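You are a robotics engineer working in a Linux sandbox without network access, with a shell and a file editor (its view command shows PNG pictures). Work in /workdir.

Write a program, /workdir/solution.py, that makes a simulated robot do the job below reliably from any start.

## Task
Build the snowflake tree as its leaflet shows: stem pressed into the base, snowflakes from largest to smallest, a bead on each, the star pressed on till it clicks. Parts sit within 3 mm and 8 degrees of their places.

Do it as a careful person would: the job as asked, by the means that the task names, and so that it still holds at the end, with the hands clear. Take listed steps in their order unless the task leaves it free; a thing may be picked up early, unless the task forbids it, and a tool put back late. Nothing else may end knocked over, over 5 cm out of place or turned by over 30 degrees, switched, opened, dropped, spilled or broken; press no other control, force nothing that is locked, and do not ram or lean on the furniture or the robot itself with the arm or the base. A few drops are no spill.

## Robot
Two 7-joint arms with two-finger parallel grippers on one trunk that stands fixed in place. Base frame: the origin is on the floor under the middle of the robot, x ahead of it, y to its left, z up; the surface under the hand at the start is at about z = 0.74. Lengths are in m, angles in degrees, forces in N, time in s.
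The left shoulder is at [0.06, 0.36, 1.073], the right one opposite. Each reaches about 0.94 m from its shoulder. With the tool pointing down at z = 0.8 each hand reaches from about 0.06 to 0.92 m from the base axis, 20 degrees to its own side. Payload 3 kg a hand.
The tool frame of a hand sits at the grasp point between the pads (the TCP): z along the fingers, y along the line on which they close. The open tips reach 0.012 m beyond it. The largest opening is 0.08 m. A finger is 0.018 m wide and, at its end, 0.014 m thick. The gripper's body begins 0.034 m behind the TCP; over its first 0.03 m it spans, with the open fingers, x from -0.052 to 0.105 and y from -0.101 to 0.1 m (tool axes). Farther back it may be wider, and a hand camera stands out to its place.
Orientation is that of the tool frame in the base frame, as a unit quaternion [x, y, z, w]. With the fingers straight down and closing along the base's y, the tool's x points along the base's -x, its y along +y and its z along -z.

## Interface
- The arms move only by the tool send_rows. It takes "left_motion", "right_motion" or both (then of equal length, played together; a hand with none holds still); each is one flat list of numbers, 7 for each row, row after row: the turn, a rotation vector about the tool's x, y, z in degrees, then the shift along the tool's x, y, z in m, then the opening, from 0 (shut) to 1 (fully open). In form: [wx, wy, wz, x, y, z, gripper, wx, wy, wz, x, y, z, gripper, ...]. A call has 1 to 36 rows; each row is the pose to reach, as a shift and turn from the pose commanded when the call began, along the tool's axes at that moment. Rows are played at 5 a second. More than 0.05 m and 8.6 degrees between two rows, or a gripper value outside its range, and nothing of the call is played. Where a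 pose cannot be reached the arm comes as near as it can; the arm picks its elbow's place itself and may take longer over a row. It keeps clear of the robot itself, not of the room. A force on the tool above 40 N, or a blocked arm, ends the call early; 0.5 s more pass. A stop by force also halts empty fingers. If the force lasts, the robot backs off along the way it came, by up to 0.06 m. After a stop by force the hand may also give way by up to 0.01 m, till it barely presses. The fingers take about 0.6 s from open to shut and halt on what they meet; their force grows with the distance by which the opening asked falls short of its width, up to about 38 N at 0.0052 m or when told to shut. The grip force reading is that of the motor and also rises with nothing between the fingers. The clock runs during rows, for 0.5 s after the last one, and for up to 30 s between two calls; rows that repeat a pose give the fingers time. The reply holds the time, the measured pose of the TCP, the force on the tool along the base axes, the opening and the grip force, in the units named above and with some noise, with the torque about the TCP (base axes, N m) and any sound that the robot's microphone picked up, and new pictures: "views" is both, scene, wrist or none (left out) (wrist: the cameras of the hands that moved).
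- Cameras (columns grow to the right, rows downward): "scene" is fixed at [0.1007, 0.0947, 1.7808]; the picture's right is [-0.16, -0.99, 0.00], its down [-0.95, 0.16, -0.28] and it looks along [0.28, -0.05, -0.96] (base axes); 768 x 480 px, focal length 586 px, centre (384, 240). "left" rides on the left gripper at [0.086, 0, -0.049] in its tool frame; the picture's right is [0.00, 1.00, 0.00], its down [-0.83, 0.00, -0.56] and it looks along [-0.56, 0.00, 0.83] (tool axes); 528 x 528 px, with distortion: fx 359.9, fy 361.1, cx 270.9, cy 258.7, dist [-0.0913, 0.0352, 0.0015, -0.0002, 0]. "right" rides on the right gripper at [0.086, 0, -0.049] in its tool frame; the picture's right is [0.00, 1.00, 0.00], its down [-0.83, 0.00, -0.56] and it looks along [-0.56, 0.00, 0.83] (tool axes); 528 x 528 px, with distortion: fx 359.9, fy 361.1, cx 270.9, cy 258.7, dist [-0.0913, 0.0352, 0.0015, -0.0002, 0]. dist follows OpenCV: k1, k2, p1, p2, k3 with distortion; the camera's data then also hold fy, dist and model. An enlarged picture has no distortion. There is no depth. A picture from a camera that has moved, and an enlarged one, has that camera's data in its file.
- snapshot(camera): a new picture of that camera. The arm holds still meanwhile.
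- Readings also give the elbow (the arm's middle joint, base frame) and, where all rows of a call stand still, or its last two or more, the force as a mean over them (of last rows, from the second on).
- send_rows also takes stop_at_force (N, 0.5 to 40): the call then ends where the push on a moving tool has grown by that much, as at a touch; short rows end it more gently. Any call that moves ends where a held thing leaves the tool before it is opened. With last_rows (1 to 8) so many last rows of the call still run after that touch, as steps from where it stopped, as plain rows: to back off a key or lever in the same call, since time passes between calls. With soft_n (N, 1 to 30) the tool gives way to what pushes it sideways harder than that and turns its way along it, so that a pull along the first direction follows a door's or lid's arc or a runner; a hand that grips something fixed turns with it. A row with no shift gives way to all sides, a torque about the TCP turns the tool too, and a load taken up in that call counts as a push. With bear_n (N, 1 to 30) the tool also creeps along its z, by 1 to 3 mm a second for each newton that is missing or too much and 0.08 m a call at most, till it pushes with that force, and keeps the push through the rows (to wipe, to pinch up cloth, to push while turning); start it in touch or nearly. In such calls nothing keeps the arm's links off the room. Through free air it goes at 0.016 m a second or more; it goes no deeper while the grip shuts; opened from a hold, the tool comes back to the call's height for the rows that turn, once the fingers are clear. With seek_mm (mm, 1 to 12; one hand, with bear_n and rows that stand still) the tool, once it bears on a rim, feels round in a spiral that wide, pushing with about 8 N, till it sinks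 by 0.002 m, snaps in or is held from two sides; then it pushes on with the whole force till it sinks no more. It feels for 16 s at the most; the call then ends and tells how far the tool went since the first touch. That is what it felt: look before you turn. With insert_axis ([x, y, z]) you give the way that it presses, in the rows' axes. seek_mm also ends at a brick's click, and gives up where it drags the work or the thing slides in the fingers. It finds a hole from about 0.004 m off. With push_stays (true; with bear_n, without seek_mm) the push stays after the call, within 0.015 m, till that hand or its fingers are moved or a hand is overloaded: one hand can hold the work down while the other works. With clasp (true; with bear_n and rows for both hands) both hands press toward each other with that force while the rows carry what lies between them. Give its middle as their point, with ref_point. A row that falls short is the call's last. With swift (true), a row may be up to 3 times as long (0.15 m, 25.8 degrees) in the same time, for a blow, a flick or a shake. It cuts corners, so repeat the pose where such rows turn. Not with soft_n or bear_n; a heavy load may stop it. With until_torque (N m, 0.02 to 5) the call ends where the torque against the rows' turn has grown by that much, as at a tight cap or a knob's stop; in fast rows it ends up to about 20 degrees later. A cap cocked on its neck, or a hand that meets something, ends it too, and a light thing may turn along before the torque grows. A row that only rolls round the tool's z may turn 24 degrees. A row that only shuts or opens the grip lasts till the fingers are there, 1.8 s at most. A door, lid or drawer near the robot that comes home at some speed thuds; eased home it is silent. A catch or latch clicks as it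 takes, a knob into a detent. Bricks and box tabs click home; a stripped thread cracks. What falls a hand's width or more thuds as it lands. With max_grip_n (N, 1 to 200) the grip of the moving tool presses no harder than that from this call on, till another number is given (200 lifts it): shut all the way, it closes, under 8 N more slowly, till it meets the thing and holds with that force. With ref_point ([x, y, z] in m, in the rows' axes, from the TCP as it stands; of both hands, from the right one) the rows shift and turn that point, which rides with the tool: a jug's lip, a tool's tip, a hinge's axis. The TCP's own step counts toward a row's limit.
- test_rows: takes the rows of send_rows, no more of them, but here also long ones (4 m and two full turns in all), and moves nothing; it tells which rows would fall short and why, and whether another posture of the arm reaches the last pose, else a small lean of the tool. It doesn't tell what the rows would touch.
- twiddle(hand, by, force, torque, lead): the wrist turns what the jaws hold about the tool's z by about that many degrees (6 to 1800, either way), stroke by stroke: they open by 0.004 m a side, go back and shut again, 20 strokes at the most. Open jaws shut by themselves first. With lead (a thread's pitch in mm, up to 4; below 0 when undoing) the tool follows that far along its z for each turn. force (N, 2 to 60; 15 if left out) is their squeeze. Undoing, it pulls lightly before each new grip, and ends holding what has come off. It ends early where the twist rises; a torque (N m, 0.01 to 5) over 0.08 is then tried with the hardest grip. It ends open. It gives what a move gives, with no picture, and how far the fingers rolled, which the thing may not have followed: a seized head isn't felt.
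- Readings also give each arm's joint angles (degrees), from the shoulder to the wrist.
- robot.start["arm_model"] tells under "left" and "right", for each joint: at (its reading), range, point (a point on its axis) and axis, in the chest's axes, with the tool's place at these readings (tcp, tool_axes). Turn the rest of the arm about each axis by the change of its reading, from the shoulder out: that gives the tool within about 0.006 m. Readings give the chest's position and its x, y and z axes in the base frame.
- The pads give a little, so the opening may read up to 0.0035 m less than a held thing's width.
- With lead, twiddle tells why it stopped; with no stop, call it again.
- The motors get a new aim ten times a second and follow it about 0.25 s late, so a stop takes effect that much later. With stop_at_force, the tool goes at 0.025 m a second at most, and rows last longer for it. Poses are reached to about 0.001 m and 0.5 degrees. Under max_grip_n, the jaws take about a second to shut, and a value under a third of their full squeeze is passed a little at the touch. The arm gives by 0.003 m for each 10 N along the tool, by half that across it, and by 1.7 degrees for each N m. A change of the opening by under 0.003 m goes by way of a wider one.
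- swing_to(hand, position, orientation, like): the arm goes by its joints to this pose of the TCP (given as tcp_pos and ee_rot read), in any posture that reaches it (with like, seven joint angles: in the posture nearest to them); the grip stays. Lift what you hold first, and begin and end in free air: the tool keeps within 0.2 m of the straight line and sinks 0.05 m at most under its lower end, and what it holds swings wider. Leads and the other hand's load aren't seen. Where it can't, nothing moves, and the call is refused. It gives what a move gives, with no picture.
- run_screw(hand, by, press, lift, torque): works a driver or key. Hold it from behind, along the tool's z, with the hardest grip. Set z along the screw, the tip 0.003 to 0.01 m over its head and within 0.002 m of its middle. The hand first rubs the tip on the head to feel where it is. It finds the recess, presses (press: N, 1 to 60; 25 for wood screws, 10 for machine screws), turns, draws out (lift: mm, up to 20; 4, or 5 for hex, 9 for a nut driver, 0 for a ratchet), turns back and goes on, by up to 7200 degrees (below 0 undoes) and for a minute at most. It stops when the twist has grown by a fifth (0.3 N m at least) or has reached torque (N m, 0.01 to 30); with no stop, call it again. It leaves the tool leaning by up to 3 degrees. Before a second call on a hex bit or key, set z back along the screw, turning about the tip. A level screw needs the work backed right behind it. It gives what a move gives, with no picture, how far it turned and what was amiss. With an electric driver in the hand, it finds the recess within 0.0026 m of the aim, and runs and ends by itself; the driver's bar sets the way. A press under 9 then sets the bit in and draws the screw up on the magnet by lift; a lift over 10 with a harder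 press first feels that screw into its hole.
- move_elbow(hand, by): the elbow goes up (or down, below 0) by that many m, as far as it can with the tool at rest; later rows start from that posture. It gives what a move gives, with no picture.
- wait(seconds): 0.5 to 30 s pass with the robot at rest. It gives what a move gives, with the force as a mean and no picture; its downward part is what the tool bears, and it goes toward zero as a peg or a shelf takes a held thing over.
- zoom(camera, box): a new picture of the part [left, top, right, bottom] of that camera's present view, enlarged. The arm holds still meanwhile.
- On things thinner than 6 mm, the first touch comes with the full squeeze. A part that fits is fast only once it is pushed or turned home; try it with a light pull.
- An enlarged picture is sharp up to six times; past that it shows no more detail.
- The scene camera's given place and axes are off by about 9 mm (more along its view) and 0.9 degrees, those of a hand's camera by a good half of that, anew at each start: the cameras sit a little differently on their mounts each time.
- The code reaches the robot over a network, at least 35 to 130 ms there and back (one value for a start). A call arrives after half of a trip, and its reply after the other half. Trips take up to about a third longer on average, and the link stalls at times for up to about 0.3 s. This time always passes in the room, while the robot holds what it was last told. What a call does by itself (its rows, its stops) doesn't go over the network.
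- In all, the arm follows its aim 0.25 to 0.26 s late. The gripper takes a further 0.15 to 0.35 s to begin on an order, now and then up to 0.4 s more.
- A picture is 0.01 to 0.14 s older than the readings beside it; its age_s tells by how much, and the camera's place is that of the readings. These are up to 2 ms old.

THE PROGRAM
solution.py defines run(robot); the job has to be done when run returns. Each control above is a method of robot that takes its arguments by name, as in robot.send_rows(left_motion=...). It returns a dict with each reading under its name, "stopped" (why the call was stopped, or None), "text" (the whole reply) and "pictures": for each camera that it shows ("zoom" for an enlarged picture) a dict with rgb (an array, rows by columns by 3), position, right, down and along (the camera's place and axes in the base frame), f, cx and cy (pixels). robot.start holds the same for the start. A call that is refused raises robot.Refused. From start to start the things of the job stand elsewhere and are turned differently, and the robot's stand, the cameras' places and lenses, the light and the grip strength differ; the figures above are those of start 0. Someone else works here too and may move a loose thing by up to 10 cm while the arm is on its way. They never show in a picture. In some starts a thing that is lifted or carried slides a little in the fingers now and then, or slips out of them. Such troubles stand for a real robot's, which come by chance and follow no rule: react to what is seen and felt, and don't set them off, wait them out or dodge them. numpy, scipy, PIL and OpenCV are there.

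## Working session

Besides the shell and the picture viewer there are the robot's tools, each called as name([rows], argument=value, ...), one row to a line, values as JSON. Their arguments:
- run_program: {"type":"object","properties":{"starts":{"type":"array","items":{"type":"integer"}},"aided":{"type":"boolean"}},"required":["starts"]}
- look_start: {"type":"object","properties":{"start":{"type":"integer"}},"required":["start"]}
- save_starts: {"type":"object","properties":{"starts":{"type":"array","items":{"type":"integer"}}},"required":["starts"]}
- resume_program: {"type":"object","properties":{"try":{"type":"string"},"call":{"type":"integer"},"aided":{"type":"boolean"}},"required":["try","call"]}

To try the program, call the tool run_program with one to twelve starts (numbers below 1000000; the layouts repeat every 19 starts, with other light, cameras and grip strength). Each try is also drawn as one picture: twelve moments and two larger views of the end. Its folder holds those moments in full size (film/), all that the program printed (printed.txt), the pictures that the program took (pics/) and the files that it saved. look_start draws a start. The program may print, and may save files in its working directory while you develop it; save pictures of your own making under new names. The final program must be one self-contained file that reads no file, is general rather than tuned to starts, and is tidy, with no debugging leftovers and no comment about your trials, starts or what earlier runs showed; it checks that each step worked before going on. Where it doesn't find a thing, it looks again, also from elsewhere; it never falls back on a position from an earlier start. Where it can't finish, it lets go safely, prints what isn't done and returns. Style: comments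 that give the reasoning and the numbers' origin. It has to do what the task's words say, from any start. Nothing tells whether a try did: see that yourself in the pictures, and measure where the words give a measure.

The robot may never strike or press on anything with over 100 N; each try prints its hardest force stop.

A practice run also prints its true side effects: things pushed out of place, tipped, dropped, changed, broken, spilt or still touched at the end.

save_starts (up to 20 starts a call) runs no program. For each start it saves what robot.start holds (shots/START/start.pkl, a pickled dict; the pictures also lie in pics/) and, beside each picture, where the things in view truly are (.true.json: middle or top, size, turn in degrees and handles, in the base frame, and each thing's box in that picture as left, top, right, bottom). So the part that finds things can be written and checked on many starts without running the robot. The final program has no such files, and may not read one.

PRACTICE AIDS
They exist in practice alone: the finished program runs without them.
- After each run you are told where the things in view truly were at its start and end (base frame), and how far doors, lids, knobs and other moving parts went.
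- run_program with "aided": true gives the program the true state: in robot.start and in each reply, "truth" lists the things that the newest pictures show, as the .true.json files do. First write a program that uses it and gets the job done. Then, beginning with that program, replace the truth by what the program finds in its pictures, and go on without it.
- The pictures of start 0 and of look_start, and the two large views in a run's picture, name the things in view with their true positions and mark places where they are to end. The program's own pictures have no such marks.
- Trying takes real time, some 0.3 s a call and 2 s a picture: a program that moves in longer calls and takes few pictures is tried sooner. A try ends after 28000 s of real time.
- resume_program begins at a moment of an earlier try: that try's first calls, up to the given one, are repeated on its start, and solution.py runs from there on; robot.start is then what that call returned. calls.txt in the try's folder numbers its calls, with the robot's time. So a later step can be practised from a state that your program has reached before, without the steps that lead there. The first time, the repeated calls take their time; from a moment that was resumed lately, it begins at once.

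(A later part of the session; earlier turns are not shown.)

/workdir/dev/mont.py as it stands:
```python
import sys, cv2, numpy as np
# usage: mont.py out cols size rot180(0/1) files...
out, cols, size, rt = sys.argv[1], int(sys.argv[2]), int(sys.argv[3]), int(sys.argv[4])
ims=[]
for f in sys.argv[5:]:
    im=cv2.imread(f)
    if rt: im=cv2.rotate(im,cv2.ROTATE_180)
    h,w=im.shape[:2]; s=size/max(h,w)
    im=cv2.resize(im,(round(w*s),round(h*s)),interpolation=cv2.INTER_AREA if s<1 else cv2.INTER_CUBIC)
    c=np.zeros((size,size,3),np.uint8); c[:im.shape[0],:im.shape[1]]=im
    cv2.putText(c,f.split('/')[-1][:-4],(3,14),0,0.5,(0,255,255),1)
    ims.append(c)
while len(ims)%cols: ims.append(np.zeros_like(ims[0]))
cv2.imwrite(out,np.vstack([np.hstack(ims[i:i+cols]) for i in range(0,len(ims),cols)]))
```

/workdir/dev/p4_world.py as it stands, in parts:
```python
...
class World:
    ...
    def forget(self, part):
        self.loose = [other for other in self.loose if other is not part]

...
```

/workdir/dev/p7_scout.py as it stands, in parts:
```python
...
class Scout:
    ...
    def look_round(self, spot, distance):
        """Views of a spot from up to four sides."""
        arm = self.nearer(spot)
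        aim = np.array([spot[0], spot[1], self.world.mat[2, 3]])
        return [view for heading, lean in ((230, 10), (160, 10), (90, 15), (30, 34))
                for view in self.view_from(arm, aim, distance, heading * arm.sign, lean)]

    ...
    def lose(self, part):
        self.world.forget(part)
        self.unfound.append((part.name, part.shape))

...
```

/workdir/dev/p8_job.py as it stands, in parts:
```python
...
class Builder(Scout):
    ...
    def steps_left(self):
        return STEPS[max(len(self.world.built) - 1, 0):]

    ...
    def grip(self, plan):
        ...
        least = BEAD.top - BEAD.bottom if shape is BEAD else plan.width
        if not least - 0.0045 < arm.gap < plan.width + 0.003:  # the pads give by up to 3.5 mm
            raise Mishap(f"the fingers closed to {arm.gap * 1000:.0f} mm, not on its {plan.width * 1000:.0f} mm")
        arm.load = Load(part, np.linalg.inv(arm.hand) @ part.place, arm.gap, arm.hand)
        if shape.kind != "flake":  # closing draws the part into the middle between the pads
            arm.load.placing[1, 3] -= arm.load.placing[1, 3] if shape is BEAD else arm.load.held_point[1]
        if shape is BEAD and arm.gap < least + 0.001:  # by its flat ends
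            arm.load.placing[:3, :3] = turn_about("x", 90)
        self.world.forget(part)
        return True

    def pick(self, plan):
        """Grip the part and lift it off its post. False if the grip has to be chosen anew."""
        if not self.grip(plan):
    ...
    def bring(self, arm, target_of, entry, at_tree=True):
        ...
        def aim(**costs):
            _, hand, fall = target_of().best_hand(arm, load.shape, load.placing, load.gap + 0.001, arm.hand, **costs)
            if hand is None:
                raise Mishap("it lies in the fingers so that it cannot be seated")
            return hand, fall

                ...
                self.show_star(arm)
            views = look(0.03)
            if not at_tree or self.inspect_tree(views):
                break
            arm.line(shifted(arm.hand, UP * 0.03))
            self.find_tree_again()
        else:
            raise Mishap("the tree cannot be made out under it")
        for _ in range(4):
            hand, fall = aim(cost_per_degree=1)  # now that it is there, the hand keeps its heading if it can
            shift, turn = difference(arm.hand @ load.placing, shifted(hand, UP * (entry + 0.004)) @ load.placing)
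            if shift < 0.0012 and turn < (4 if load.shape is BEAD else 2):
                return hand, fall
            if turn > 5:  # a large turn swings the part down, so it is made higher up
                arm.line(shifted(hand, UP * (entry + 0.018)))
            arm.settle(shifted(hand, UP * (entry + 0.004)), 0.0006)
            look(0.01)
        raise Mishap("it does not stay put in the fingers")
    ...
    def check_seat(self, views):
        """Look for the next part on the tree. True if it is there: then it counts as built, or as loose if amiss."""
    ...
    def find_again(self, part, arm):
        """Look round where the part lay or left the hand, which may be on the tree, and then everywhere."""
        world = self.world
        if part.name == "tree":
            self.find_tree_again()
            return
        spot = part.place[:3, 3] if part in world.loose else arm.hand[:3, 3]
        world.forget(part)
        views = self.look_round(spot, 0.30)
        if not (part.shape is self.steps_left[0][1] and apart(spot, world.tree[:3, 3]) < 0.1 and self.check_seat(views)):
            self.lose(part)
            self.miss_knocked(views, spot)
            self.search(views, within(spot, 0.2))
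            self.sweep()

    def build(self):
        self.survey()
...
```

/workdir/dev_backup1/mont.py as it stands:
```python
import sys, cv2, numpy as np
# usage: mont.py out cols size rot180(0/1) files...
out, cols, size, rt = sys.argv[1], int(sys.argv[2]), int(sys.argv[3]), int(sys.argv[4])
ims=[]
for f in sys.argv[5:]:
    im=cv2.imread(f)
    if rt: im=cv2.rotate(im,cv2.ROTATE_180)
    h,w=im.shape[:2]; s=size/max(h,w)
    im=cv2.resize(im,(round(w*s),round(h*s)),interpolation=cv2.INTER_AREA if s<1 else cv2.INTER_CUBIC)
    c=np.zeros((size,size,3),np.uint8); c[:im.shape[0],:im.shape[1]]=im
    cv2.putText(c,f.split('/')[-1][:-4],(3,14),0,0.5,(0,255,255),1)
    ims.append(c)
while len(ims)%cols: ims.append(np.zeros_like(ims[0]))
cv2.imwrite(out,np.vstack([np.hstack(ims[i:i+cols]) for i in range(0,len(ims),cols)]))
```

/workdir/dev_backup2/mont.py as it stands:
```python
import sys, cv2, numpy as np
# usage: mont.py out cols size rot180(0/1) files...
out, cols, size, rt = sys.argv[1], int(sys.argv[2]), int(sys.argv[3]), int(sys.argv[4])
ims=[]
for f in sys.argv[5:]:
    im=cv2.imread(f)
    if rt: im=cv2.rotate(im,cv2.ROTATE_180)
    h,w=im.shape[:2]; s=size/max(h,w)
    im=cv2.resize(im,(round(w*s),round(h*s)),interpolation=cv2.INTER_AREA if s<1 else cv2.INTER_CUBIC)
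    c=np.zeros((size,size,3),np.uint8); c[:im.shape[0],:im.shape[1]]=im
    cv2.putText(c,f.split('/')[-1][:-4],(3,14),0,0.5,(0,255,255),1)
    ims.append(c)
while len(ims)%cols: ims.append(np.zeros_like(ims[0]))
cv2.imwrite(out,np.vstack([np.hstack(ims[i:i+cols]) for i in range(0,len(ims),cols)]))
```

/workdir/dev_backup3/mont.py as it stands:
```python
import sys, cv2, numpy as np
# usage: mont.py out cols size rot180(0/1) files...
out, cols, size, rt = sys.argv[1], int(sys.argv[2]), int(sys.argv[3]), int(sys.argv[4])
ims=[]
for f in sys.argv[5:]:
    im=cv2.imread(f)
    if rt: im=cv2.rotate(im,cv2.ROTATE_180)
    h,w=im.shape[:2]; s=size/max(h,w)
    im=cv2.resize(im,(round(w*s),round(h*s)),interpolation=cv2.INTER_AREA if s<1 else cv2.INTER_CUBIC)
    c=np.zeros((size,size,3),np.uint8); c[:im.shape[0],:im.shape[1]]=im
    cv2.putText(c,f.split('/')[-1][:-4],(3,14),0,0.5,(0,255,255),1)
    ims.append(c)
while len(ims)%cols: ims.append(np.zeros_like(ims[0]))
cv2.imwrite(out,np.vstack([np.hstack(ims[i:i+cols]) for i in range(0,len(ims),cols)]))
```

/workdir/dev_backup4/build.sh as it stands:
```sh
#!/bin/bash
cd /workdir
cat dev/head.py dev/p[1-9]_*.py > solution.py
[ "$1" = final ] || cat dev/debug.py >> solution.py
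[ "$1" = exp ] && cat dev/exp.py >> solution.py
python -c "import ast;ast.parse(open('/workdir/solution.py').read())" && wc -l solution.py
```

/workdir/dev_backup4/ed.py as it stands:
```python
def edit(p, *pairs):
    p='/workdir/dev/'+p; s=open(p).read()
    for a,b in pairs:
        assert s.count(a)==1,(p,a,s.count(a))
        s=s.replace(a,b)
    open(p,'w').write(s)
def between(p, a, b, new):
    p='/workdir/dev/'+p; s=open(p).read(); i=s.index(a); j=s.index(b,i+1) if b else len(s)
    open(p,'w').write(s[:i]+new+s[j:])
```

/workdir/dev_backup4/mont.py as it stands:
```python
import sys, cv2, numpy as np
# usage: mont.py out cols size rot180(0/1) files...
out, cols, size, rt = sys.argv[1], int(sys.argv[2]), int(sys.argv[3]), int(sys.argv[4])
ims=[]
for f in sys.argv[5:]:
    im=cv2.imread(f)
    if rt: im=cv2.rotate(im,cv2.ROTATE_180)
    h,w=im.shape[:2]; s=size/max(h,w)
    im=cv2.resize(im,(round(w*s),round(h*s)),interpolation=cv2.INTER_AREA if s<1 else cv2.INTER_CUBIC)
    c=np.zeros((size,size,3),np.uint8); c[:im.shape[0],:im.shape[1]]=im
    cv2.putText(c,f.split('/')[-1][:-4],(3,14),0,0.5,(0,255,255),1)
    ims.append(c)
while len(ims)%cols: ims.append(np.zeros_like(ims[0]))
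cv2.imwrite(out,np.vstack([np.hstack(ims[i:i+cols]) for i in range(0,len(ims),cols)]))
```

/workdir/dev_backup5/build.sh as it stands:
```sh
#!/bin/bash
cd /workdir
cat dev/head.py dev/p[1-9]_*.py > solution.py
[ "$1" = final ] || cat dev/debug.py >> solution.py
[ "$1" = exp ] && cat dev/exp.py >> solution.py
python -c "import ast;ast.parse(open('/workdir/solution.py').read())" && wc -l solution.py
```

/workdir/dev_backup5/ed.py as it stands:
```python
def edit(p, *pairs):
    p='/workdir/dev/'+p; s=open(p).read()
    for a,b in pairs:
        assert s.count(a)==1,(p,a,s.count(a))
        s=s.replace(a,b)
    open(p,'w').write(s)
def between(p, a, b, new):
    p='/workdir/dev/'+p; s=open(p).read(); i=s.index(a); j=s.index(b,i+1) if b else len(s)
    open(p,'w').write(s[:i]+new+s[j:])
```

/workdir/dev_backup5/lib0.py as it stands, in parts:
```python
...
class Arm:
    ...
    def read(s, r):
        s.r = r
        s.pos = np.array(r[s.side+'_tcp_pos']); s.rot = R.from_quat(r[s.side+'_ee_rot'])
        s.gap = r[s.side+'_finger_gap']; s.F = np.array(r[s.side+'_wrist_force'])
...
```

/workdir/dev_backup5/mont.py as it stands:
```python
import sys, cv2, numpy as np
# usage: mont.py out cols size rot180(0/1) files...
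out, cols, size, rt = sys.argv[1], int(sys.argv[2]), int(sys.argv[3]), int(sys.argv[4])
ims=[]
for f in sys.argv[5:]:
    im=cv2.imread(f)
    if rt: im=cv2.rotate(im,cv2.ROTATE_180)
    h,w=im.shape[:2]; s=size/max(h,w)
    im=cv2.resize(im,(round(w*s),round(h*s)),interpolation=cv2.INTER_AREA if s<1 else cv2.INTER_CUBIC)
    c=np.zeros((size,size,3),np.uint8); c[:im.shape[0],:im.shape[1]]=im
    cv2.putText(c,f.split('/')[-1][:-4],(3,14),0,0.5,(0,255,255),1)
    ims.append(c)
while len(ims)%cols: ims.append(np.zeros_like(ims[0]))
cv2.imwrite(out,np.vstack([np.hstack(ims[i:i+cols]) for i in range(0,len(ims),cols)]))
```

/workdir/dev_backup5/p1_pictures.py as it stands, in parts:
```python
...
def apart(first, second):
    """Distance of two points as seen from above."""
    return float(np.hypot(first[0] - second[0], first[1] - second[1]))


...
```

```bash
cd /workdir; cat > /tmp/e.py <<'E'
exec(open('dev/ed.py').read())
edit('p8_job.py',
('''        world.forget(part)
        views = self.look_round(spot, 0.30)
        if not (part.shape is self.steps_left[0][1] and apart(spot, world.tree[:3, 3]) < 0.1 and self.check_seat(views)):
            self.lose(part)
''','''        self.lose(part)
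        views = self.look_round(spot, 0.30)
        if part.shape is self.steps_left[0][1] and apart(spot, world.tree[:3, 3]) < 0.1 and self.check_seat(views):
            self.unfound.pop()
        else:
'''))
E
python /tmp/e.py; awk 'length>120 {print FILENAME": "FNR}' dev/p*.py; sed -n 462,482p dev/p8_job.py; dev/build.sh; cat dev/t19.py | head -40; cat dev/off2.py | head -40
```

```text
                with contextlib.suppress(*self.troubles):
                    self.find_again(self.plan.part, self.plan.arm)

    def find_again(self, part, arm):
        """Look round where the part lay or left the hand, which may be on the tree, and then everywhere."""
        world = self.world
        if part.name == "tree":
            self.find_tree_again()
            return
        spot = part.place[:3, 3] if part in world.loose else arm.hand[:3, 3]
        self.lose(part)
        views = self.look_round(spot, 0.30)
        if part.shape is self.steps_left[0][1] and apart(spot, world.tree[:3, 3]) < 0.1 and self.check_seat(views):
            self.unfound.pop()
        else:
            self.miss_knocked(views, spot)
            self.search(views, within(spot, 0.2))
            self.sweep()

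    def build(self):
        self.survey()
2190 solution.py
exec(open('/workdir/dev/off2.py').read())
def world_of(s):
    rob=Rob(); rob.start=pickle.load(open(f'shots/{s}/start.pkl','rb')); B=Builder(rob); W=B.world
    d=pickle.load(open(f'/workdir/worlds/w_{s}.pkl','rb')); W.mat,W.ground,W.fixtures,W.tree=d['mat'],d['ground'],d['fixtures'],d['tree']; W.built=alone(BASE)
    sh={'stem':STEM,'star':STAR,'bead':BEAD,**{f'flake {i+1}':f for i,f in enumerate(FLAKES)}}
    W.loose=[Part(n,sh[n],p) for n,p in d['loose']]
    return B,W
if 't19' in sys.argv[0]:
  for s in map(int,sys.argv[1:]):
    B,W=world_of(s); tg=B.tree_target(BEAD,6)
    for p in W.loose:
        if p.shape is BEAD:
            r=plans(B.arms,p,W.heights(p,FINISHED_TREE),tg)
            loc=apply(np.linalg.inv(W.mat),p.place[:3,3]); tilt=angle_between(p.place[:3,2],UP)
            if not r or r[0].cost>12 or tilt>20:
                r2=plans(B.arms,p,W.heights(p),Target(B.free_seat(BEAD,p.place[:3,3]),W.heights(),.008,(0,20,35,90)))
                f=lambda r:'%s %s c%.1f rise %.1f'%(r[0].arm.side[0],hs(r[0].hand),r[0].cost,(apply(r[0].hand,UP*.003)[2]-p.place[2,3])*1e3) if r else 'NONE'
                print(s,'loc',(loc*1e3).round(),'tilt %.0f/%.0f'%(tilt,bearing(p.place[:3,2])),f(r),'| aside',f(r2),flush=True)
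# replay a run's survey offline
exec(open('/workdir/dev/off.py').read())
for f in ('p5_arm','p6_plan','p7_scout','p8_job'): exec(open(f'/workdir/dev/{f}.py').read())
import pickle, re as _re
class Rob: Refused=KeyError
def hs(h): return '%s h%.0f t%.0f' % (h[:3,3].round(3), heading_of(h), angle_between(h[:3,2], -UP))
def hmap(H): return cv2.applyColorMap((np.sqrt(np.clip((H-.735)/.3,0,1))*255).astype(np.uint8),cv2.COLORMAP_TURBO)[::-1,::-1][:550]
def replay(run, n=14):
    s=int(run.split('start')[1]); rob=Rob(); rob.start=pickle.load(open(f'shots/{s%19}/start.pkl','rb')); B=Builder(rob)
    fs=[f for f in sorted(glob.glob(f'runs/{run}/pics/*.png')) if not _re.search('/000_|scene|zoom',f)][:n]
    views=[]; own={'left':[],'right':[]}
    for f in fs:
        side='left' if 'left' in f else 'right'; arm=B.arms[side=='right']; v=View(pic(f),arm.lens)
        hand=v.given@np.linalg.inv(arm.mount); arm.readings[side+'_tcp_pos']=hand[:3,3]; arm.readings[side+'_ee_rot']=Rotation.from_matrix(hand[:3,:3]).as_quat()
        arm.hide_in(v)
        if not own[side]: v.learn_cast()
        own[side].append(v); views.append(v)
    res=[calibrate(own[a.side][1:],a.lens) for a in B.arms]
    for a in B.arms: a.lens.doubt=.0008
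    h,t,_=np.mean(res,axis=0); m=find_mat(views,h)
    m=pose(turn_about('z',wrapped(t,90)),[*(m[:2,3]+[.012,-.012]),h])
    for reach in (.02,.005): m,q=fit(alone(MAT),m,views,[0.01,0.01,0.1,20,20,0.01],reach=reach)
    B.world.mat=m; print('mat',m[:3,3],'%.2f q %.2f'%(bearing(m[:3,0]),q),end=' ')
    return B,views,truth(s)
```

run_program(starts=[55,56,61,66,68,74], aided=true)

```text
start 55: the program ran to its end; ended at 949 s after 553 calls; force stops 0; side effects: none; picture: runs/023_start55/film.png
truly, at the start (base frame, m): huge green snowflake middle [0.635, 0.3, 0.766], turned -90.0 degrees; red wooden bead middle [0.703, 0.1, 0.759], turned -112.0 degrees; large white snowflake middle [0.64, -0.255, 0.766], turned -67.0 degrees; red wooden bead middle [0.355, 0.228, 0.747], turned 2.0 degrees; large green snowflake middle [0.49, 0.29, 0.766], turned -44.0 degrees; red wooden bead middle [0.404, 0.063, 0.759], turned -86.0 degrees; medium white snowflake middle [0.5, -0.25, 0.766], turned -21.0 degrees; red wooden bead middle [0.373, -0.189, 0.747], turned -14.0 degrees; medium green snowflake middle [0.65, 0.165, 0.766], turned 2.0 degrees; red wooden bead middle [0.37, -0.105, 0.747], turned -90.0 degrees; small white snowflake middle [0.655, -0.125, 0.766], turned 25.0 degrees; red wooden bead middle [0.478, 0.119, 0.759], turned -96.0 degrees; small green snowflake middle [0.54, 0.17, 0.766], turned 48.0 degrees; red wooden bead middle [0.586, -0.124, 0.759], turned -85.0 degrees; tree stem middle [0.55, -0.13, 0.845], turned -90.0 degrees; gold star topper middle [0.435, -0.175, 0.783], turned -90.0 degrees
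truly, at the end (base frame, m): huge green snowflake middle [0.59, 0.019, 0.801], turned -90.0 degrees; red wooden bead middle [0.589, 0.019, 0.829], turned -105.0 degrees; large white snowflake middle [0.59, 0.02, 0.82], turned -57.0 degrees; red wooden bead middle [0.589, 0.019, 0.923], turned 4.0 degrees; large green snowflake middle [0.589, 0.019, 0.838], turned -30.0 degrees; red wooden bead middle [0.589, 0.019, 0.867], turned -87.0 degrees; medium white snowflake middle [0.59, 0.02, 0.857], turned 0.0 degrees; red wooden bead middle [0.59, 0.019, 0.904], turned -15.0 degrees; medium green snowflake middle [0.589, 0.019, 0.876], turned -30.0 degrees; red wooden bead middle [0.59, 0.019, 0.885], turned -96.0 degrees; small white snowflake middle [0.589, 0.019, 0.895], turned -1.0 degrees; red wooden bead middle [0.59, 0.019, 0.848], turned -98.0 degrees; small green snowflake middle [0.589, 0.019, 0.914], turned 30.0 degrees; red wooden bead middle [0.589, 0.02, 0.81], turned -166.0 degrees; tree stem middle [0.59, 0.02, 0.852], turned -92.0 degrees; gold star topper middle [0.589, 0.019, 0.964], turned -89.0 degrees
The tree is built.

start 56: the program ran to its end; ended at 919 s after 529 calls; force stops 0; side effects: none; picture: runs/023_start56/film.png
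truly, at the start (base frame, m): huge green snowflake middle [0.535, 0.35, 0.766], turned -90.0 degrees; red wooden bead middle [0.428, 0.457, 0.747], turned 8.0 degrees; large white snowflake middle [0.54, -0.205, 0.766], turned -67.0 degrees; red wooden bead middle [0.264, 0.141, 0.747], turned 128.0 degrees; large green snowflake middle [0.39, 0.34, 0.766], turned -44.0 degrees; red wooden bead middle [0.302, 0.228, 0.759], turned -112.0 degrees; medium white snowflake middle [0.4, -0.2, 0.766], turned -21.0 degrees; red wooden bead middle [0.271, -0.005, 0.747], turned 58.0 degrees; medium green snowflake middle [0.55, 0.215, 0.766], turned 2.0 degrees; red wooden bead middle [0.395, -0.096, 0.759], turned -23.0 degrees; small white snowflake middle [0.555, -0.075, 0.766], turned 25.0 degrees; red wooden bead middle [0.273, 0.044, 0.747], turned 56.0 degrees; small green snowflake middle [0.44, 0.22, 0.766], turned 48.0 degrees; red wooden bead middle [0.394, 0.048, 0.759], turned -99.0 degrees; tree stem middle [0.45, -0.08, 0.845], turned -90.0 degrees; gold star topper middle [0.335, -0.125, 0.783], turned -90.0 degrees
truly, at the end (base frame, m): huge green snowflake middle [0.49, 0.07, 0.8], turned -87.0 degrees; red wooden bead middle [0.49, 0.069, 0.923], turned 13.0 degrees; large white snowflake middle [0.49, 0.07, 0.819], turned -60.0 degrees; red wooden bead middle [0.49, 0.069, 0.885], turned 133.0 degrees; large green snowflake middle [0.491, 0.069, 0.838], turned -30.0 degrees; red wooden bead middle [0.49, 0.069, 0.904], turned -119.0 degrees; medium white snowflake middle [0.49, 0.069, 0.856], turned 0.0 degrees; red wooden bead middle [0.49, 0.07, 0.866], turned 55.0 degrees; medium green snowflake middle [0.49, 0.07, 0.875], turned -30.0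 degrees; red wooden bead middle [0.49, 0.07, 0.828], turned -18.0 degrees; small white snowflake middle [0.49, 0.069, 0.894], turned 0.0 degrees; red wooden bead middle [0.489, 0.07, 0.847], turned 62.0 degrees; small green snowflake middle [0.49, 0.069, 0.913], turned 30.0 degrees; red wooden bead middle [0.49, 0.069, 0.809], turned -102.0 degrees; tree stem middle [0.49, 0.07, 0.852], turned -86.0 degrees; gold star topper middle [0.49, 0.069, 0.963], turned -89.0 degrees
The tree is built.

start 61: the program ran to its end; ended at 857 s after 491 calls; force stops 0; side effects: none; picture: runs/023_start61/film.png
truly, at the start (base frame, m): huge green snowflake middle [0.685, 0.3, 0.766], turned -90.0 degrees; red wooden bead middle [0.722, 0.043, 0.759], turned 55.0 degrees; large white snowflake middle [0.69, -0.255, 0.766], turned -67.0 degrees; red wooden bead middle [0.452, 0.142, 0.759], turned 161.0 degrees; large green snowflake middle [0.54, 0.29, 0.766], turned -44.0 degrees; red wooden bead middle [0.592, -0.079, 0.759], turned 82.0 degrees; medium white snowflake middle [0.55, -0.25, 0.766], turned -21.0 degrees; red wooden bead middle [0.514, -0.097, 0.759], turned 124.0 degrees; medium green snowflake middle [0.7, 0.165, 0.766], turned 2.0 degrees; red wooden bead middle [0.486, 0.102, 0.759], turned 135.0 degrees; small white snowflake middle [0.705, -0.125, 0.766], turned 25.0 degrees; red wooden bead middle [0.541, -0.051, 0.759], turned 28.0 degrees; small green snowflake middle [0.59, 0.17, 0.766], turned 48.0 degrees; red wooden bead middle [0.457, -0.083, 0.759], turned 140.0 degrees; tree stem middle [0.6, -0.13, 0.845], turned -90.0 degrees; gold star topper middle [0.485, -0.175, 0.783], turned -90.0 degrees
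truly, at the end (base frame, m): huge green snowflake middle [0.64, 0.019, 0.8], turned -90.0 degrees; red wooden bead middle [0.64, 0.019, 0.828], turned 56.0 degrees; large white snowflake middle [0.639, 0.02, 0.819], turned -60.0 degrees; red wooden bead middle [0.639, 0.018, 0.922], turned 162.0 degrees; large green snowflake middle [0.64, 0.019, 0.838], turned -27.0 degrees; red wooden bead middle [0.64, 0.02, 0.847], turned 80.0 degrees; medium white snowflake middle [0.64, 0.019, 0.856], turned 0.0 degrees; red wooden bead middle [0.64, 0.019, 0.866], turned 122.0 degrees; medium green snowflake middle [0.639, 0.019, 0.875], turned -150.0 degrees; red wooden bead middle [0.639, 0.019, 0.885], turned 132.0 degrees; small white snowflake middle [0.64, 0.02, 0.894], turned 0.0 degrees; red wooden bead middle [0.64, 0.021, 0.809], turned 32.0 degrees; small green snowflake middle [0.64, 0.019, 0.913], turned 30.0 degrees; red wooden bead middle [0.64, 0.019, 0.903], turned 142.0 degrees; tree stem middle [0.64, 0.02, 0.852], turned -86.0 degrees; gold star topper middle [0.64, 0.019, 0.963], turned -89.0 degrees
The tree is built.

start 66: the program ran to its end; ended at 990 s after 583 calls; force stops 0; side effects: none; picture: runs/023_start66/film.png
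truly, at the start (base frame, m): huge green snowflake middle [0.735, 0.2, 0.766], turned -90.0 degrees; red wooden bead middle [0.81, -0.001, 0.759], turned -40.0 degrees; large white snowflake middle [0.74, -0.355, 0.766], turned -67.0 degrees; red wooden bead middle [0.826, -0.139, 0.751], turned 108.0 degrees; large green snowflake middle [0.59, 0.19, 0.766], turned -44.0 degrees; red wooden bead middle [0.627, -0.269, 0.759], turned -148.0 degrees; medium white snowflake middle [0.6, -0.35, 0.766], turned -21.0 degrees; red wooden bead middle [0.451, -0.305, 0.747], turned -120.0 degrees; medium green snowflake middle [0.75, 0.065, 0.766], turned 2.0 degrees; red wooden bead middle [0.468, -0.254, 0.747], turned 161.0 degrees; small white snowflake middle [0.755, -0.225, 0.766], turned 25.0 degrees; red wooden bead middle [0.588, -0.033, 0.759], turned 131.0 degrees; small green snowflake middle [0.64, 0.07, 0.766], turned 48.0 degrees; red wooden bead middle [0.762, -0.157, 0.759], turned 79.0 degrees; tree stem middle [0.65, -0.23, 0.845], turned -90.0 degrees; gold star topper middle [0.535, -0.275, 0.783], turned -90.0 degrees
truly, at the end (base frame, m): huge green snowflake middle [0.691, -0.08, 0.8], turned -149.0 degrees; red wooden bead middle [0.69, -0.079, 0.866], turned -34.0 degrees; large white snowflake middle [0.691, -0.08, 0.819], turned -60.0 degrees; red wooden bead middle [0.69, -0.08, 0.847], turned 62.0 degrees; large green snowflake middle [0.691, -0.08, 0.838], turned -90.0 degrees; red wooden bead middle [0.69, -0.079, 0.885], turned -152.0 degrees; medium white snowflake middle [0.691, -0.079, 0.856], turned 0.0 degrees; red wooden bead middle [0.691, -0.08, 0.923], turned -114.0 degrees; medium green snowflake middle [0.691, -0.08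, 0.875], turned -30.0 degrees; red wooden bead middle [0.691, -0.08, 0.904], turned 159.0 degrees; small white snowflake middle [0.691, -0.08, 0.894], turned 1.0 degrees; red wooden bead middle [0.691, -0.079, 0.828], turned 129.0 degrees; small green snowflake middle [0.69, -0.08, 0.913], turned 30.0 degrees; red wooden bead middle [0.691, -0.079, 0.809], turned 84.0 degrees; tree stem middle [0.691, -0.08, 0.852], turned -89.0 degrees; gold star topper middle [0.691, -0.08, 0.963], turned -90.0 degrees
truly, parts that move: red mailer right front ear turns from 90 (shut) to 0 (open) degrees: -0 at the start, -0 to -0 on the way, -0 at the end; red mailer right inner wall turns from 90 (shut) to 0 (open) degrees: 0 at the start, 0 to 0 on the way, 0 at the end
The tree is built.

start 68: the program ran to its end; ended at 1051 s after 655 calls; force stops 0; side effects: none; picture: runs/023_start68/film.png
truly, at the start (base frame, m): huge green snowflake middle [0.685, 0.25, 0.766], turned -90.0 degrees; red wooden bead middle [0.554, -0.018, 0.759], turned 50.0 degrees; large white snowflake middle [0.69, -0.305, 0.766], turned -67.0 degrees; red wooden bead middle [0.443, -0.01, 0.759], turned -171.0 degrees; large green snowflake middle [0.54, 0.24, 0.766], turned -44.0 degrees; red wooden bead middle [0.744, -0.102, 0.759], turned -42.0 degrees; medium white snowflake middle [0.55, -0.3, 0.766], turned -21.0 degrees; red wooden bead middle [0.622, -0.141, 0.759], turned -54.0 degrees; medium green snowflake middle [0.7, 0.115, 0.766], turned 2.0 degrees; red wooden bead middle [0.73, -0.032, 0.759], turned 98.0 degrees; small white snowflake middle [0.705, -0.175, 0.766], turned 25.0 degrees; red wooden bead middle [0.439, -0.304, 0.759], turned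 99.0 degrees; small green snowflake middle [0.59, 0.12, 0.766], turned 48.0 degrees; red wooden bead middle [0.592, -0.383, 0.759], turned 118.0 degrees; tree stem middle [0.6, -0.18, 0.845], turned -90.0 degrees; gold star topper middle [0.485, -0.225, 0.783], turned -90.0 degrees
truly, at the end (base frame, m): huge green snowflake middle [0.639, -0.03, 0.8], turned -90.0 degrees; red wooden bead middle [0.64, -0.03, 0.809], turned 43.0 degrees; large white snowflake middle [0.64, -0.03, 0.819], turned -60.0 degrees; red wooden bead middle [0.639, -0.03, 0.885], turned -171.0 degrees; large green snowflake middle [0.639, -0.031, 0.838], turned -30.0 degrees; red wooden bead middle [0.639, -0.031, 0.847], turned -41.0 degrees; medium white snowflake middle [0.64, -0.03, 0.856], turned 0.0 degrees; red wooden bead middle [0.639, -0.03, 0.866], turned -71.0 degrees; medium green snowflake middle [0.64, -0.03, 0.875], turned 30.0 degrees; red wooden bead middle [0.639, -0.03, 0.828], turned 93.0 degrees; small white snowflake middle [0.639, -0.031, 0.894], turned 0.0 degrees; red wooden bead middle [0.639, -0.03, 0.903], turned 105.0 degrees; small green snowflake middle [0.639, -0.031, 0.913], turned 31.0 degrees; red wooden bead middle [0.639, -0.031, 0.922], turned 117.0 degrees; tree stem middle [0.64, -0.03, 0.852], turned -15.0 degrees; gold star topper middle [0.639, -0.031, 0.963], turned -90.0 degrees
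truly, parts that move: red mailer right inner wall turns from 90 (shut) to 0 (open) degrees: 0 at the start, 0 to 0 on the way, 0 at the end
stem: it does not stay put in the fingers
The tree is built.

start 74: the program ran to its end; ended at 927 s after 554 calls; force stops 0; side effects: none; picture: runs/023_start74/film.png
truly, at the start (base frame, m): huge green snowflake middle [0.635, 0.3, 0.766], turned -90.0 degrees; red wooden bead middle [0.703, 0.1, 0.759], turned -112.0 degrees; large white snowflake middle [0.64, -0.255, 0.766], turned -67.0 degrees; red wooden bead middle [0.355, 0.228, 0.747], turned 2.0 degrees; large green snowflake middle [0.49, 0.29, 0.766], turned -44.0 degrees; red wooden bead middle [0.404, 0.063, 0.759], turned -86.0 degrees; medium white snowflake middle [0.5, -0.25, 0.766], turned -21.0 degrees; red wooden bead middle [0.373, -0.189, 0.747], turned -14.0 degrees; medium green snowflake middle [0.65, 0.165, 0.766], turned 2.0 degrees; red wooden bead middle [0.37, -0.105, 0.747], turned -90.0 degrees; small white snowflake middle [0.655, -0.125, 0.766], turned 25.0 degrees; red wooden bead middle [0.478, 0.119, 0.759], turned -96.0 degrees; small green snowflake middle [0.54, 0.17, 0.766], turned 48.0 degrees; red wooden bead middle [0.586, -0.124, 0.759], turned -85.0 degrees; tree stem middle [0.55, -0.13, 0.845], turned -90.0 degrees; gold star topper middle [0.435, -0.175, 0.783], turned -90.0 degrees
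truly, at the end (base frame, m): huge green snowflake middle [0.59, 0.019, 0.8], turned -88.0 degrees; red wooden bead middle [0.59, 0.02, 0.828], turned -115.0 degrees; large white snowflake middle [0.59, 0.02, 0.819], turned -59.0 degrees; red wooden bead middle [0.589, 0.019, 0.923], turned 4.0 degrees; large green snowflake middle [0.59, 0.02, 0.838], turned -30.0 degrees; red wooden bead middle [0.59, 0.019, 0.866], turned -87.0 degrees; medium white snowflake middle [0.589, 0.02, 0.856], turned 0.0 degrees; red wooden bead middle [0.59, 0.02, 0.904], turned -17.0 degrees; medium green snowflake middle [0.589, 0.019, 0.875], turned -30.0 degrees; red wooden bead middle [0.589, 0.02, 0.885], turned -92.0 degrees; small white snowflake middle [0.589, 0.02, 0.894], turned -1.0 degrees; red wooden bead middle [0.589, 0.02, 0.847], turned -98.0 degrees; small green snowflake middle [0.589, 0.019, 0.913], turned 30.0 degrees; red wooden bead middle [0.59, 0.02, 0.81], turned -144.0 degrees; tree stem middle [0.59, 0.02, 0.852], turned -84.0 degrees; gold star topper middle [0.589, 0.02, 0.963], turned -91.0 degrees
The tree is built.
```

```bash
cd /workdir; ls runs/023_start68 | grep -v "^[df][0-9]"; grep -v "stops so far\|hardest press" runs/023_start68/log.txt | grep -B22 -A3 "MISHAP in bring" | grep -v move_elbow | cut -c1-200; for r in runs/023*; do echo $r; grep "MISHAP\|FINISHED\|leant\|thud\|straighten\|turn_flake\|set_aside\|end cpu" $r/log.txt | cut -c1-120; done
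```

```text
calls.txt
film
film.png
heights.png
log.txt
pics
printed.txt
solution.py
[112 194s]   travel right [ 0.533 -0.158  0.98 ] head -90 tilt 15 J [-28   8  56 125 -24  60 -48] model roll -9 bend 58
[116 199s]   travel right [ 0.496 -0.108  0.963] head -30 tilt 34 J [-23  -2  59 141 -53  37 -72] model roll -28 bend 38
[117 199s]   fit010 miss_knocked stem q 0.82 d [ 0.5  0.3 -0.7] 0.3 deg tilt 0.1 ERR [-0.4  0.3 -0.8] yaw -0.0 truetilt 0
[117 199s]   fit011 miss_knocked star q 0.86 d [0.1 0.4 0. ] 0.6 deg tilt 0.4 ERR [-0.3  0.5 -0.6] yaw 0.1 truetilt 0
[117 199s]   fit012 miss_knocked bead q 0.97 d [ 0.2 -0.1  0. ] 0.6 deg tilt 0.4 ERR [-0.5  0.  -0.1] yaw -0.0 truetilt 0
[117 199s]   found bead [ 0.5328 -0.1305  0.7589] tilt 0 ERR [-0.2  0.5 -0.1] yaw -0.0 truetilt 0
[117 199s] sweep ['stem']
[118 199s]   choose stem right [ 0.599 -0.18   0.919] head 175 tilt 0 cost 1.4 fall 0.000 cpu 1.5
[118 199s] pick ['stem']
[120 210s]   travel right [ 0.599 -0.18   0.964] head 175 tilt 0 J [-23  15  42 121 -13  48  32] model roll 68 bend 48
[122 212s]   fit013 inspect stem q 0.84 d [ 0.4  0.1 -0. ] 2.6 deg tilt 0.0 ERR [-0.4  0.1 -0.1] yaw 0.0 truetilt 0
[128 221s]   fit014 is_still_there stem q 0.85 d [-0.2  0.2 -0.1] 0.7 deg tilt 0.4 ERR [-1.2  0.4 -0.2] yaw 0.0 truetilt 0
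[130 224s] press_home ['stem']
[133 229s]   travel right [ 0.639 -0.03   0.957] head 178 tilt 0 J [ 11  28  21  98 -12  55  39] model roll 77 bend 54
[134 229s]   fit015 inspect_load stem q 0.83 d [-11.6 -10.   -5. ] 6.9 deg tilt 4.7 ERR [-4.   1.1 18.8] yaw 0.0 truetilt 4
[134 229s]   fit016 inspect_tree base q 1.00 d [0.4 0.  0.1] 0.0 deg tilt 0.0 ERR [-0.3  0.  10.5] yaw -0.0 truetilt 0
[134 229s]   tree True [ 0.6397 -0.03  ] sway [0. 0.]
[138 233s]   fit017 inspect_load stem q 0.94 d [-6.5 -7.8 -2.3] 3.3 deg tilt 3.3 ERR [-2.7  0.7  2. ] yaw 0.0 truetilt 4
[142 236s]   fit018 inspect_load stem q 0.95 d [-4.  -6.5 -0.8] 2.8 deg tilt 2.8 ERR [-1.9  0.1  0.8] yaw -0.0 truetilt 4
[145 238s]   fit019 inspect_load stem q 0.86 d [ 1.1 26.8  1.5] 9.7 deg tilt 9.9 ERR [-2.2 -0.   0.1] yaw 0.0 truetilt 10
[150 243s]   fit020 inspect_load stem q 0.94 d [ 0.2  0.  -0.6] 0.3 deg tilt 0.0 ERR [-2.3  0.1 -0.3] yaw 0.0 truetilt 1
[150 243s] MISHAP in bring it does not stay put in the fingers
[150 243s] MISHAP in press_home it does not stay put in the fingers
[150 243s] put_down ['stem']
[152 246s]   travel right [ 0.6   -0.18   0.958] head 175 tilt 0 J [  1  12  18 121  -5  47  27] model roll 68 bend 47
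runs/023_start55
[66 91s] set_aside ['stem']
[551 938s]   FINISHED turns [-0.1  2.6 -0.6  0.  -0.9 -1.4  0.1 -0.6] sway [-0.5 -0.1]
[553 949s] end cpu 153
runs/023_start56
[526 904s]   FINISHED turns [ 3.1 -0.1  0.3  0.  -0.6 -0.2 -0.1  0. ] sway [-0.8 -0.8]
[529 918s] end cpu 143
runs/023_start61
[489 846s]   FINISHED turns [ 0.4 -0.1  2.6  0.3  0.2 -0.2  0.3 -0.9] sway [-0.  -0.7]
[491 857s] end cpu 138
runs/023_start66
[65 93s] set_aside ['stem']
[116 216s] set_aside ['stem']
[126 241s] set_aside ['stem']
[582 980s]   FINISHED turns [ 0.5 -0.1  0.3 -0.3  0.1  0.3  0.2  1.1] sway [ 0.1 -0.3]
[583 990s] end cpu 146
runs/023_start68
[65 91s] set_aside ['stem']
[150 243s] MISHAP in bring it does not stay put in the fingers
[150 243s] MISHAP in press_home it does not stay put in the fingers
[654 1042s]   FINISHED turns [ 0.2  0.1 -0.1 -0.6 -0.2  0.1  1.3 -0. ] sway [-0.2  0.3]
[655 1051s] end cpu 154
runs/023_start74
[65 90s] set_aside ['stem']
[552 916s]   FINISHED turns [ 2.   0.9 -0.7  0.2 -0.3 -0.7 -0.  -2. ] sway [0.1 0.6]
[554 927s] end cpu 149
```

```bash
cd /workdir; python dev/mont.py /tmp/m.png 3 420 0 runs/023_start68/f015.jpg runs/023_start68/f017.jpg runs/023_start68/f018.jpg runs/023_start68/f019.jpg runs/023_start68/f020.jpg; python - <<'E'
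import pickle,numpy as np
np.set_printoptions(precision=4,suppress=True)
for n in (14,15,17,18,19,20):
    d=pickle.load(open(f'runs/023_start68/d{n:03d}.pkl','rb'))
    t=[t for t in d['truth'] if 'stem' in t['name']][0]
    print(n,d['guess'][:3,3],d['place'][:3,3],d['place'][:3,2],{k:v for k,v in t.items() if k!='name'})
E
sed -n 128,152p runs/023_start68/calls.txt | cut -c1-150; cat runs/023_start68/printed.txt
```

```text
14 [ 0.5996 -0.18    0.7674] [ 0.5994 -0.1798  0.7673] [-0.0074  0.0019  1.    ] {'centre': [0.6, -0.18, 0.845], 'size': [0.024, 0.024, 0.185], 'yaw': -90.0, 'tilt': 0, 'foot_top_z': [0.753, 0.938]}
15 [ 0.6406 -0.0278  0.8126] [ 0.629  -0.0378  0.8076] [0.0518 0.0634 0.9966] {'centre': [0.637, -0.034, 0.866], 'size': [0.024, 0.024, 0.185], 'yaw': -77.0, 'tilt': 4, 'foot_top_z': [0.773, 0.96]}
17 [ 0.6418 -0.0305  0.7929] [ 0.6353 -0.0383  0.7906] [0.0257 0.0515 0.9983] {'centre': [0.64, -0.035, 0.866], 'size': [0.024, 0.024, 0.185], 'yaw': -76.0, 'tilt': 4, 'foot_top_z': [0.773, 0.959]}
18 [ 0.6401 -0.0305  0.7903] [ 0.6361 -0.037   0.7894] [0.0265 0.0408 0.9988] {'centre': [0.64, -0.034, 0.866], 'size': [0.024, 0.024, 0.185], 'yaw': -75.0, 'tilt': 4, 'foot_top_z': [0.773, 0.96]}
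19 [ 0.6392 -0.0295  0.7923] [ 0.6404 -0.0027  0.7938] [-0.0069 -0.1713  0.9852] {'centre': [0.642, -0.016, 0.87], 'size': [0.024, 0.024, 0.185], 'yaw': -77.0, 'tilt': 10, 'foot_top_z': [0.776, 0.963]}
20 [ 0.6394 -0.0299  0.7927] [ 0.6396 -0.0299  0.7922] [ 0.0005 -0.0002  1.    ] {'centre': [0.642, -0.03, 0.87], 'size': [0.024, 0.024, 0.185], 'yaw': -77.0, 'tilt': 1, 'foot_top_z': [0.777, 0.963]}
128 220.8 s zoom
129 222.3 s send_rows
130 224.3 s send_rows
131 225.8 s move_elbow
132 228.3 s send_rows
133 229.3 s send_rows
134 229.3 s zoom
135 230.6 s send_rows
136 231.6 s send_rows
137 232.6 s send_rows
138 232.6 s zoom
139 233.8 s send_rows
140 234.8 s send_rows
141 235.8 s send_rows
142 235.8 s zoom
143 237.0 s send_rows
144 238.0 s send_rows
145 238.1 s zoom
146 239.7 s send_rows
147 240.6 s send_rows
148 241.6 s send_rows
149 242.6 s send_rows
150 242.7 s zoom
151 245.3 s send_rows
152 246.3 s send_rows
stem: it does not stay put in the fingers
The tree is built.
```

View /tmp/m.png

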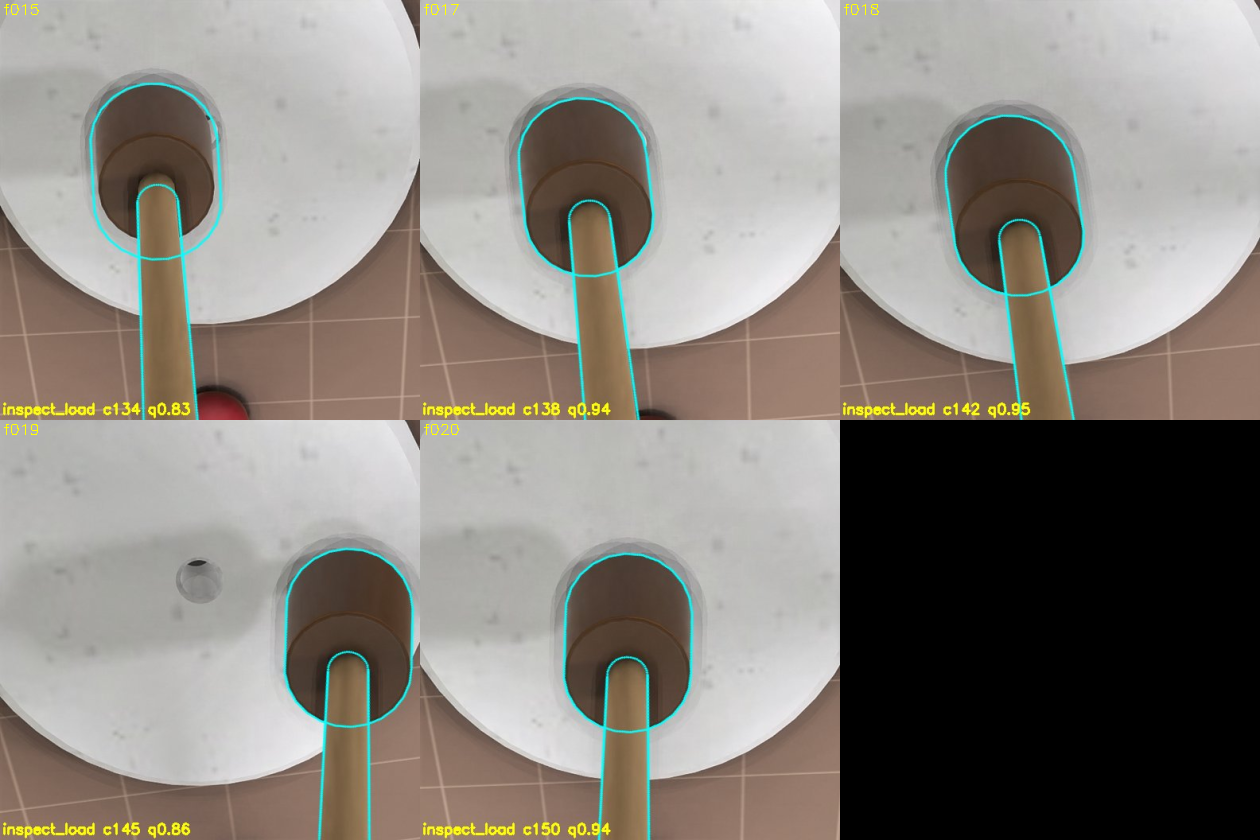

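```bash
cd /workdir; sed -i 's/^        for _ in range(4):\n            hand, fall = aim(cost/XX/' dev/p8_job.py; python - <<'E'
exec(open('dev/ed.py').read())
edit('p8_job.py',('''        for _ in range(4):
            hand, fall = aim(cost_per_degree=1)''','''        for _ in range(6):
            hand, fall = aim(cost_per_degree=1)'''))
E
dev/build.sh exp
```

```text
2236 solution.py
```

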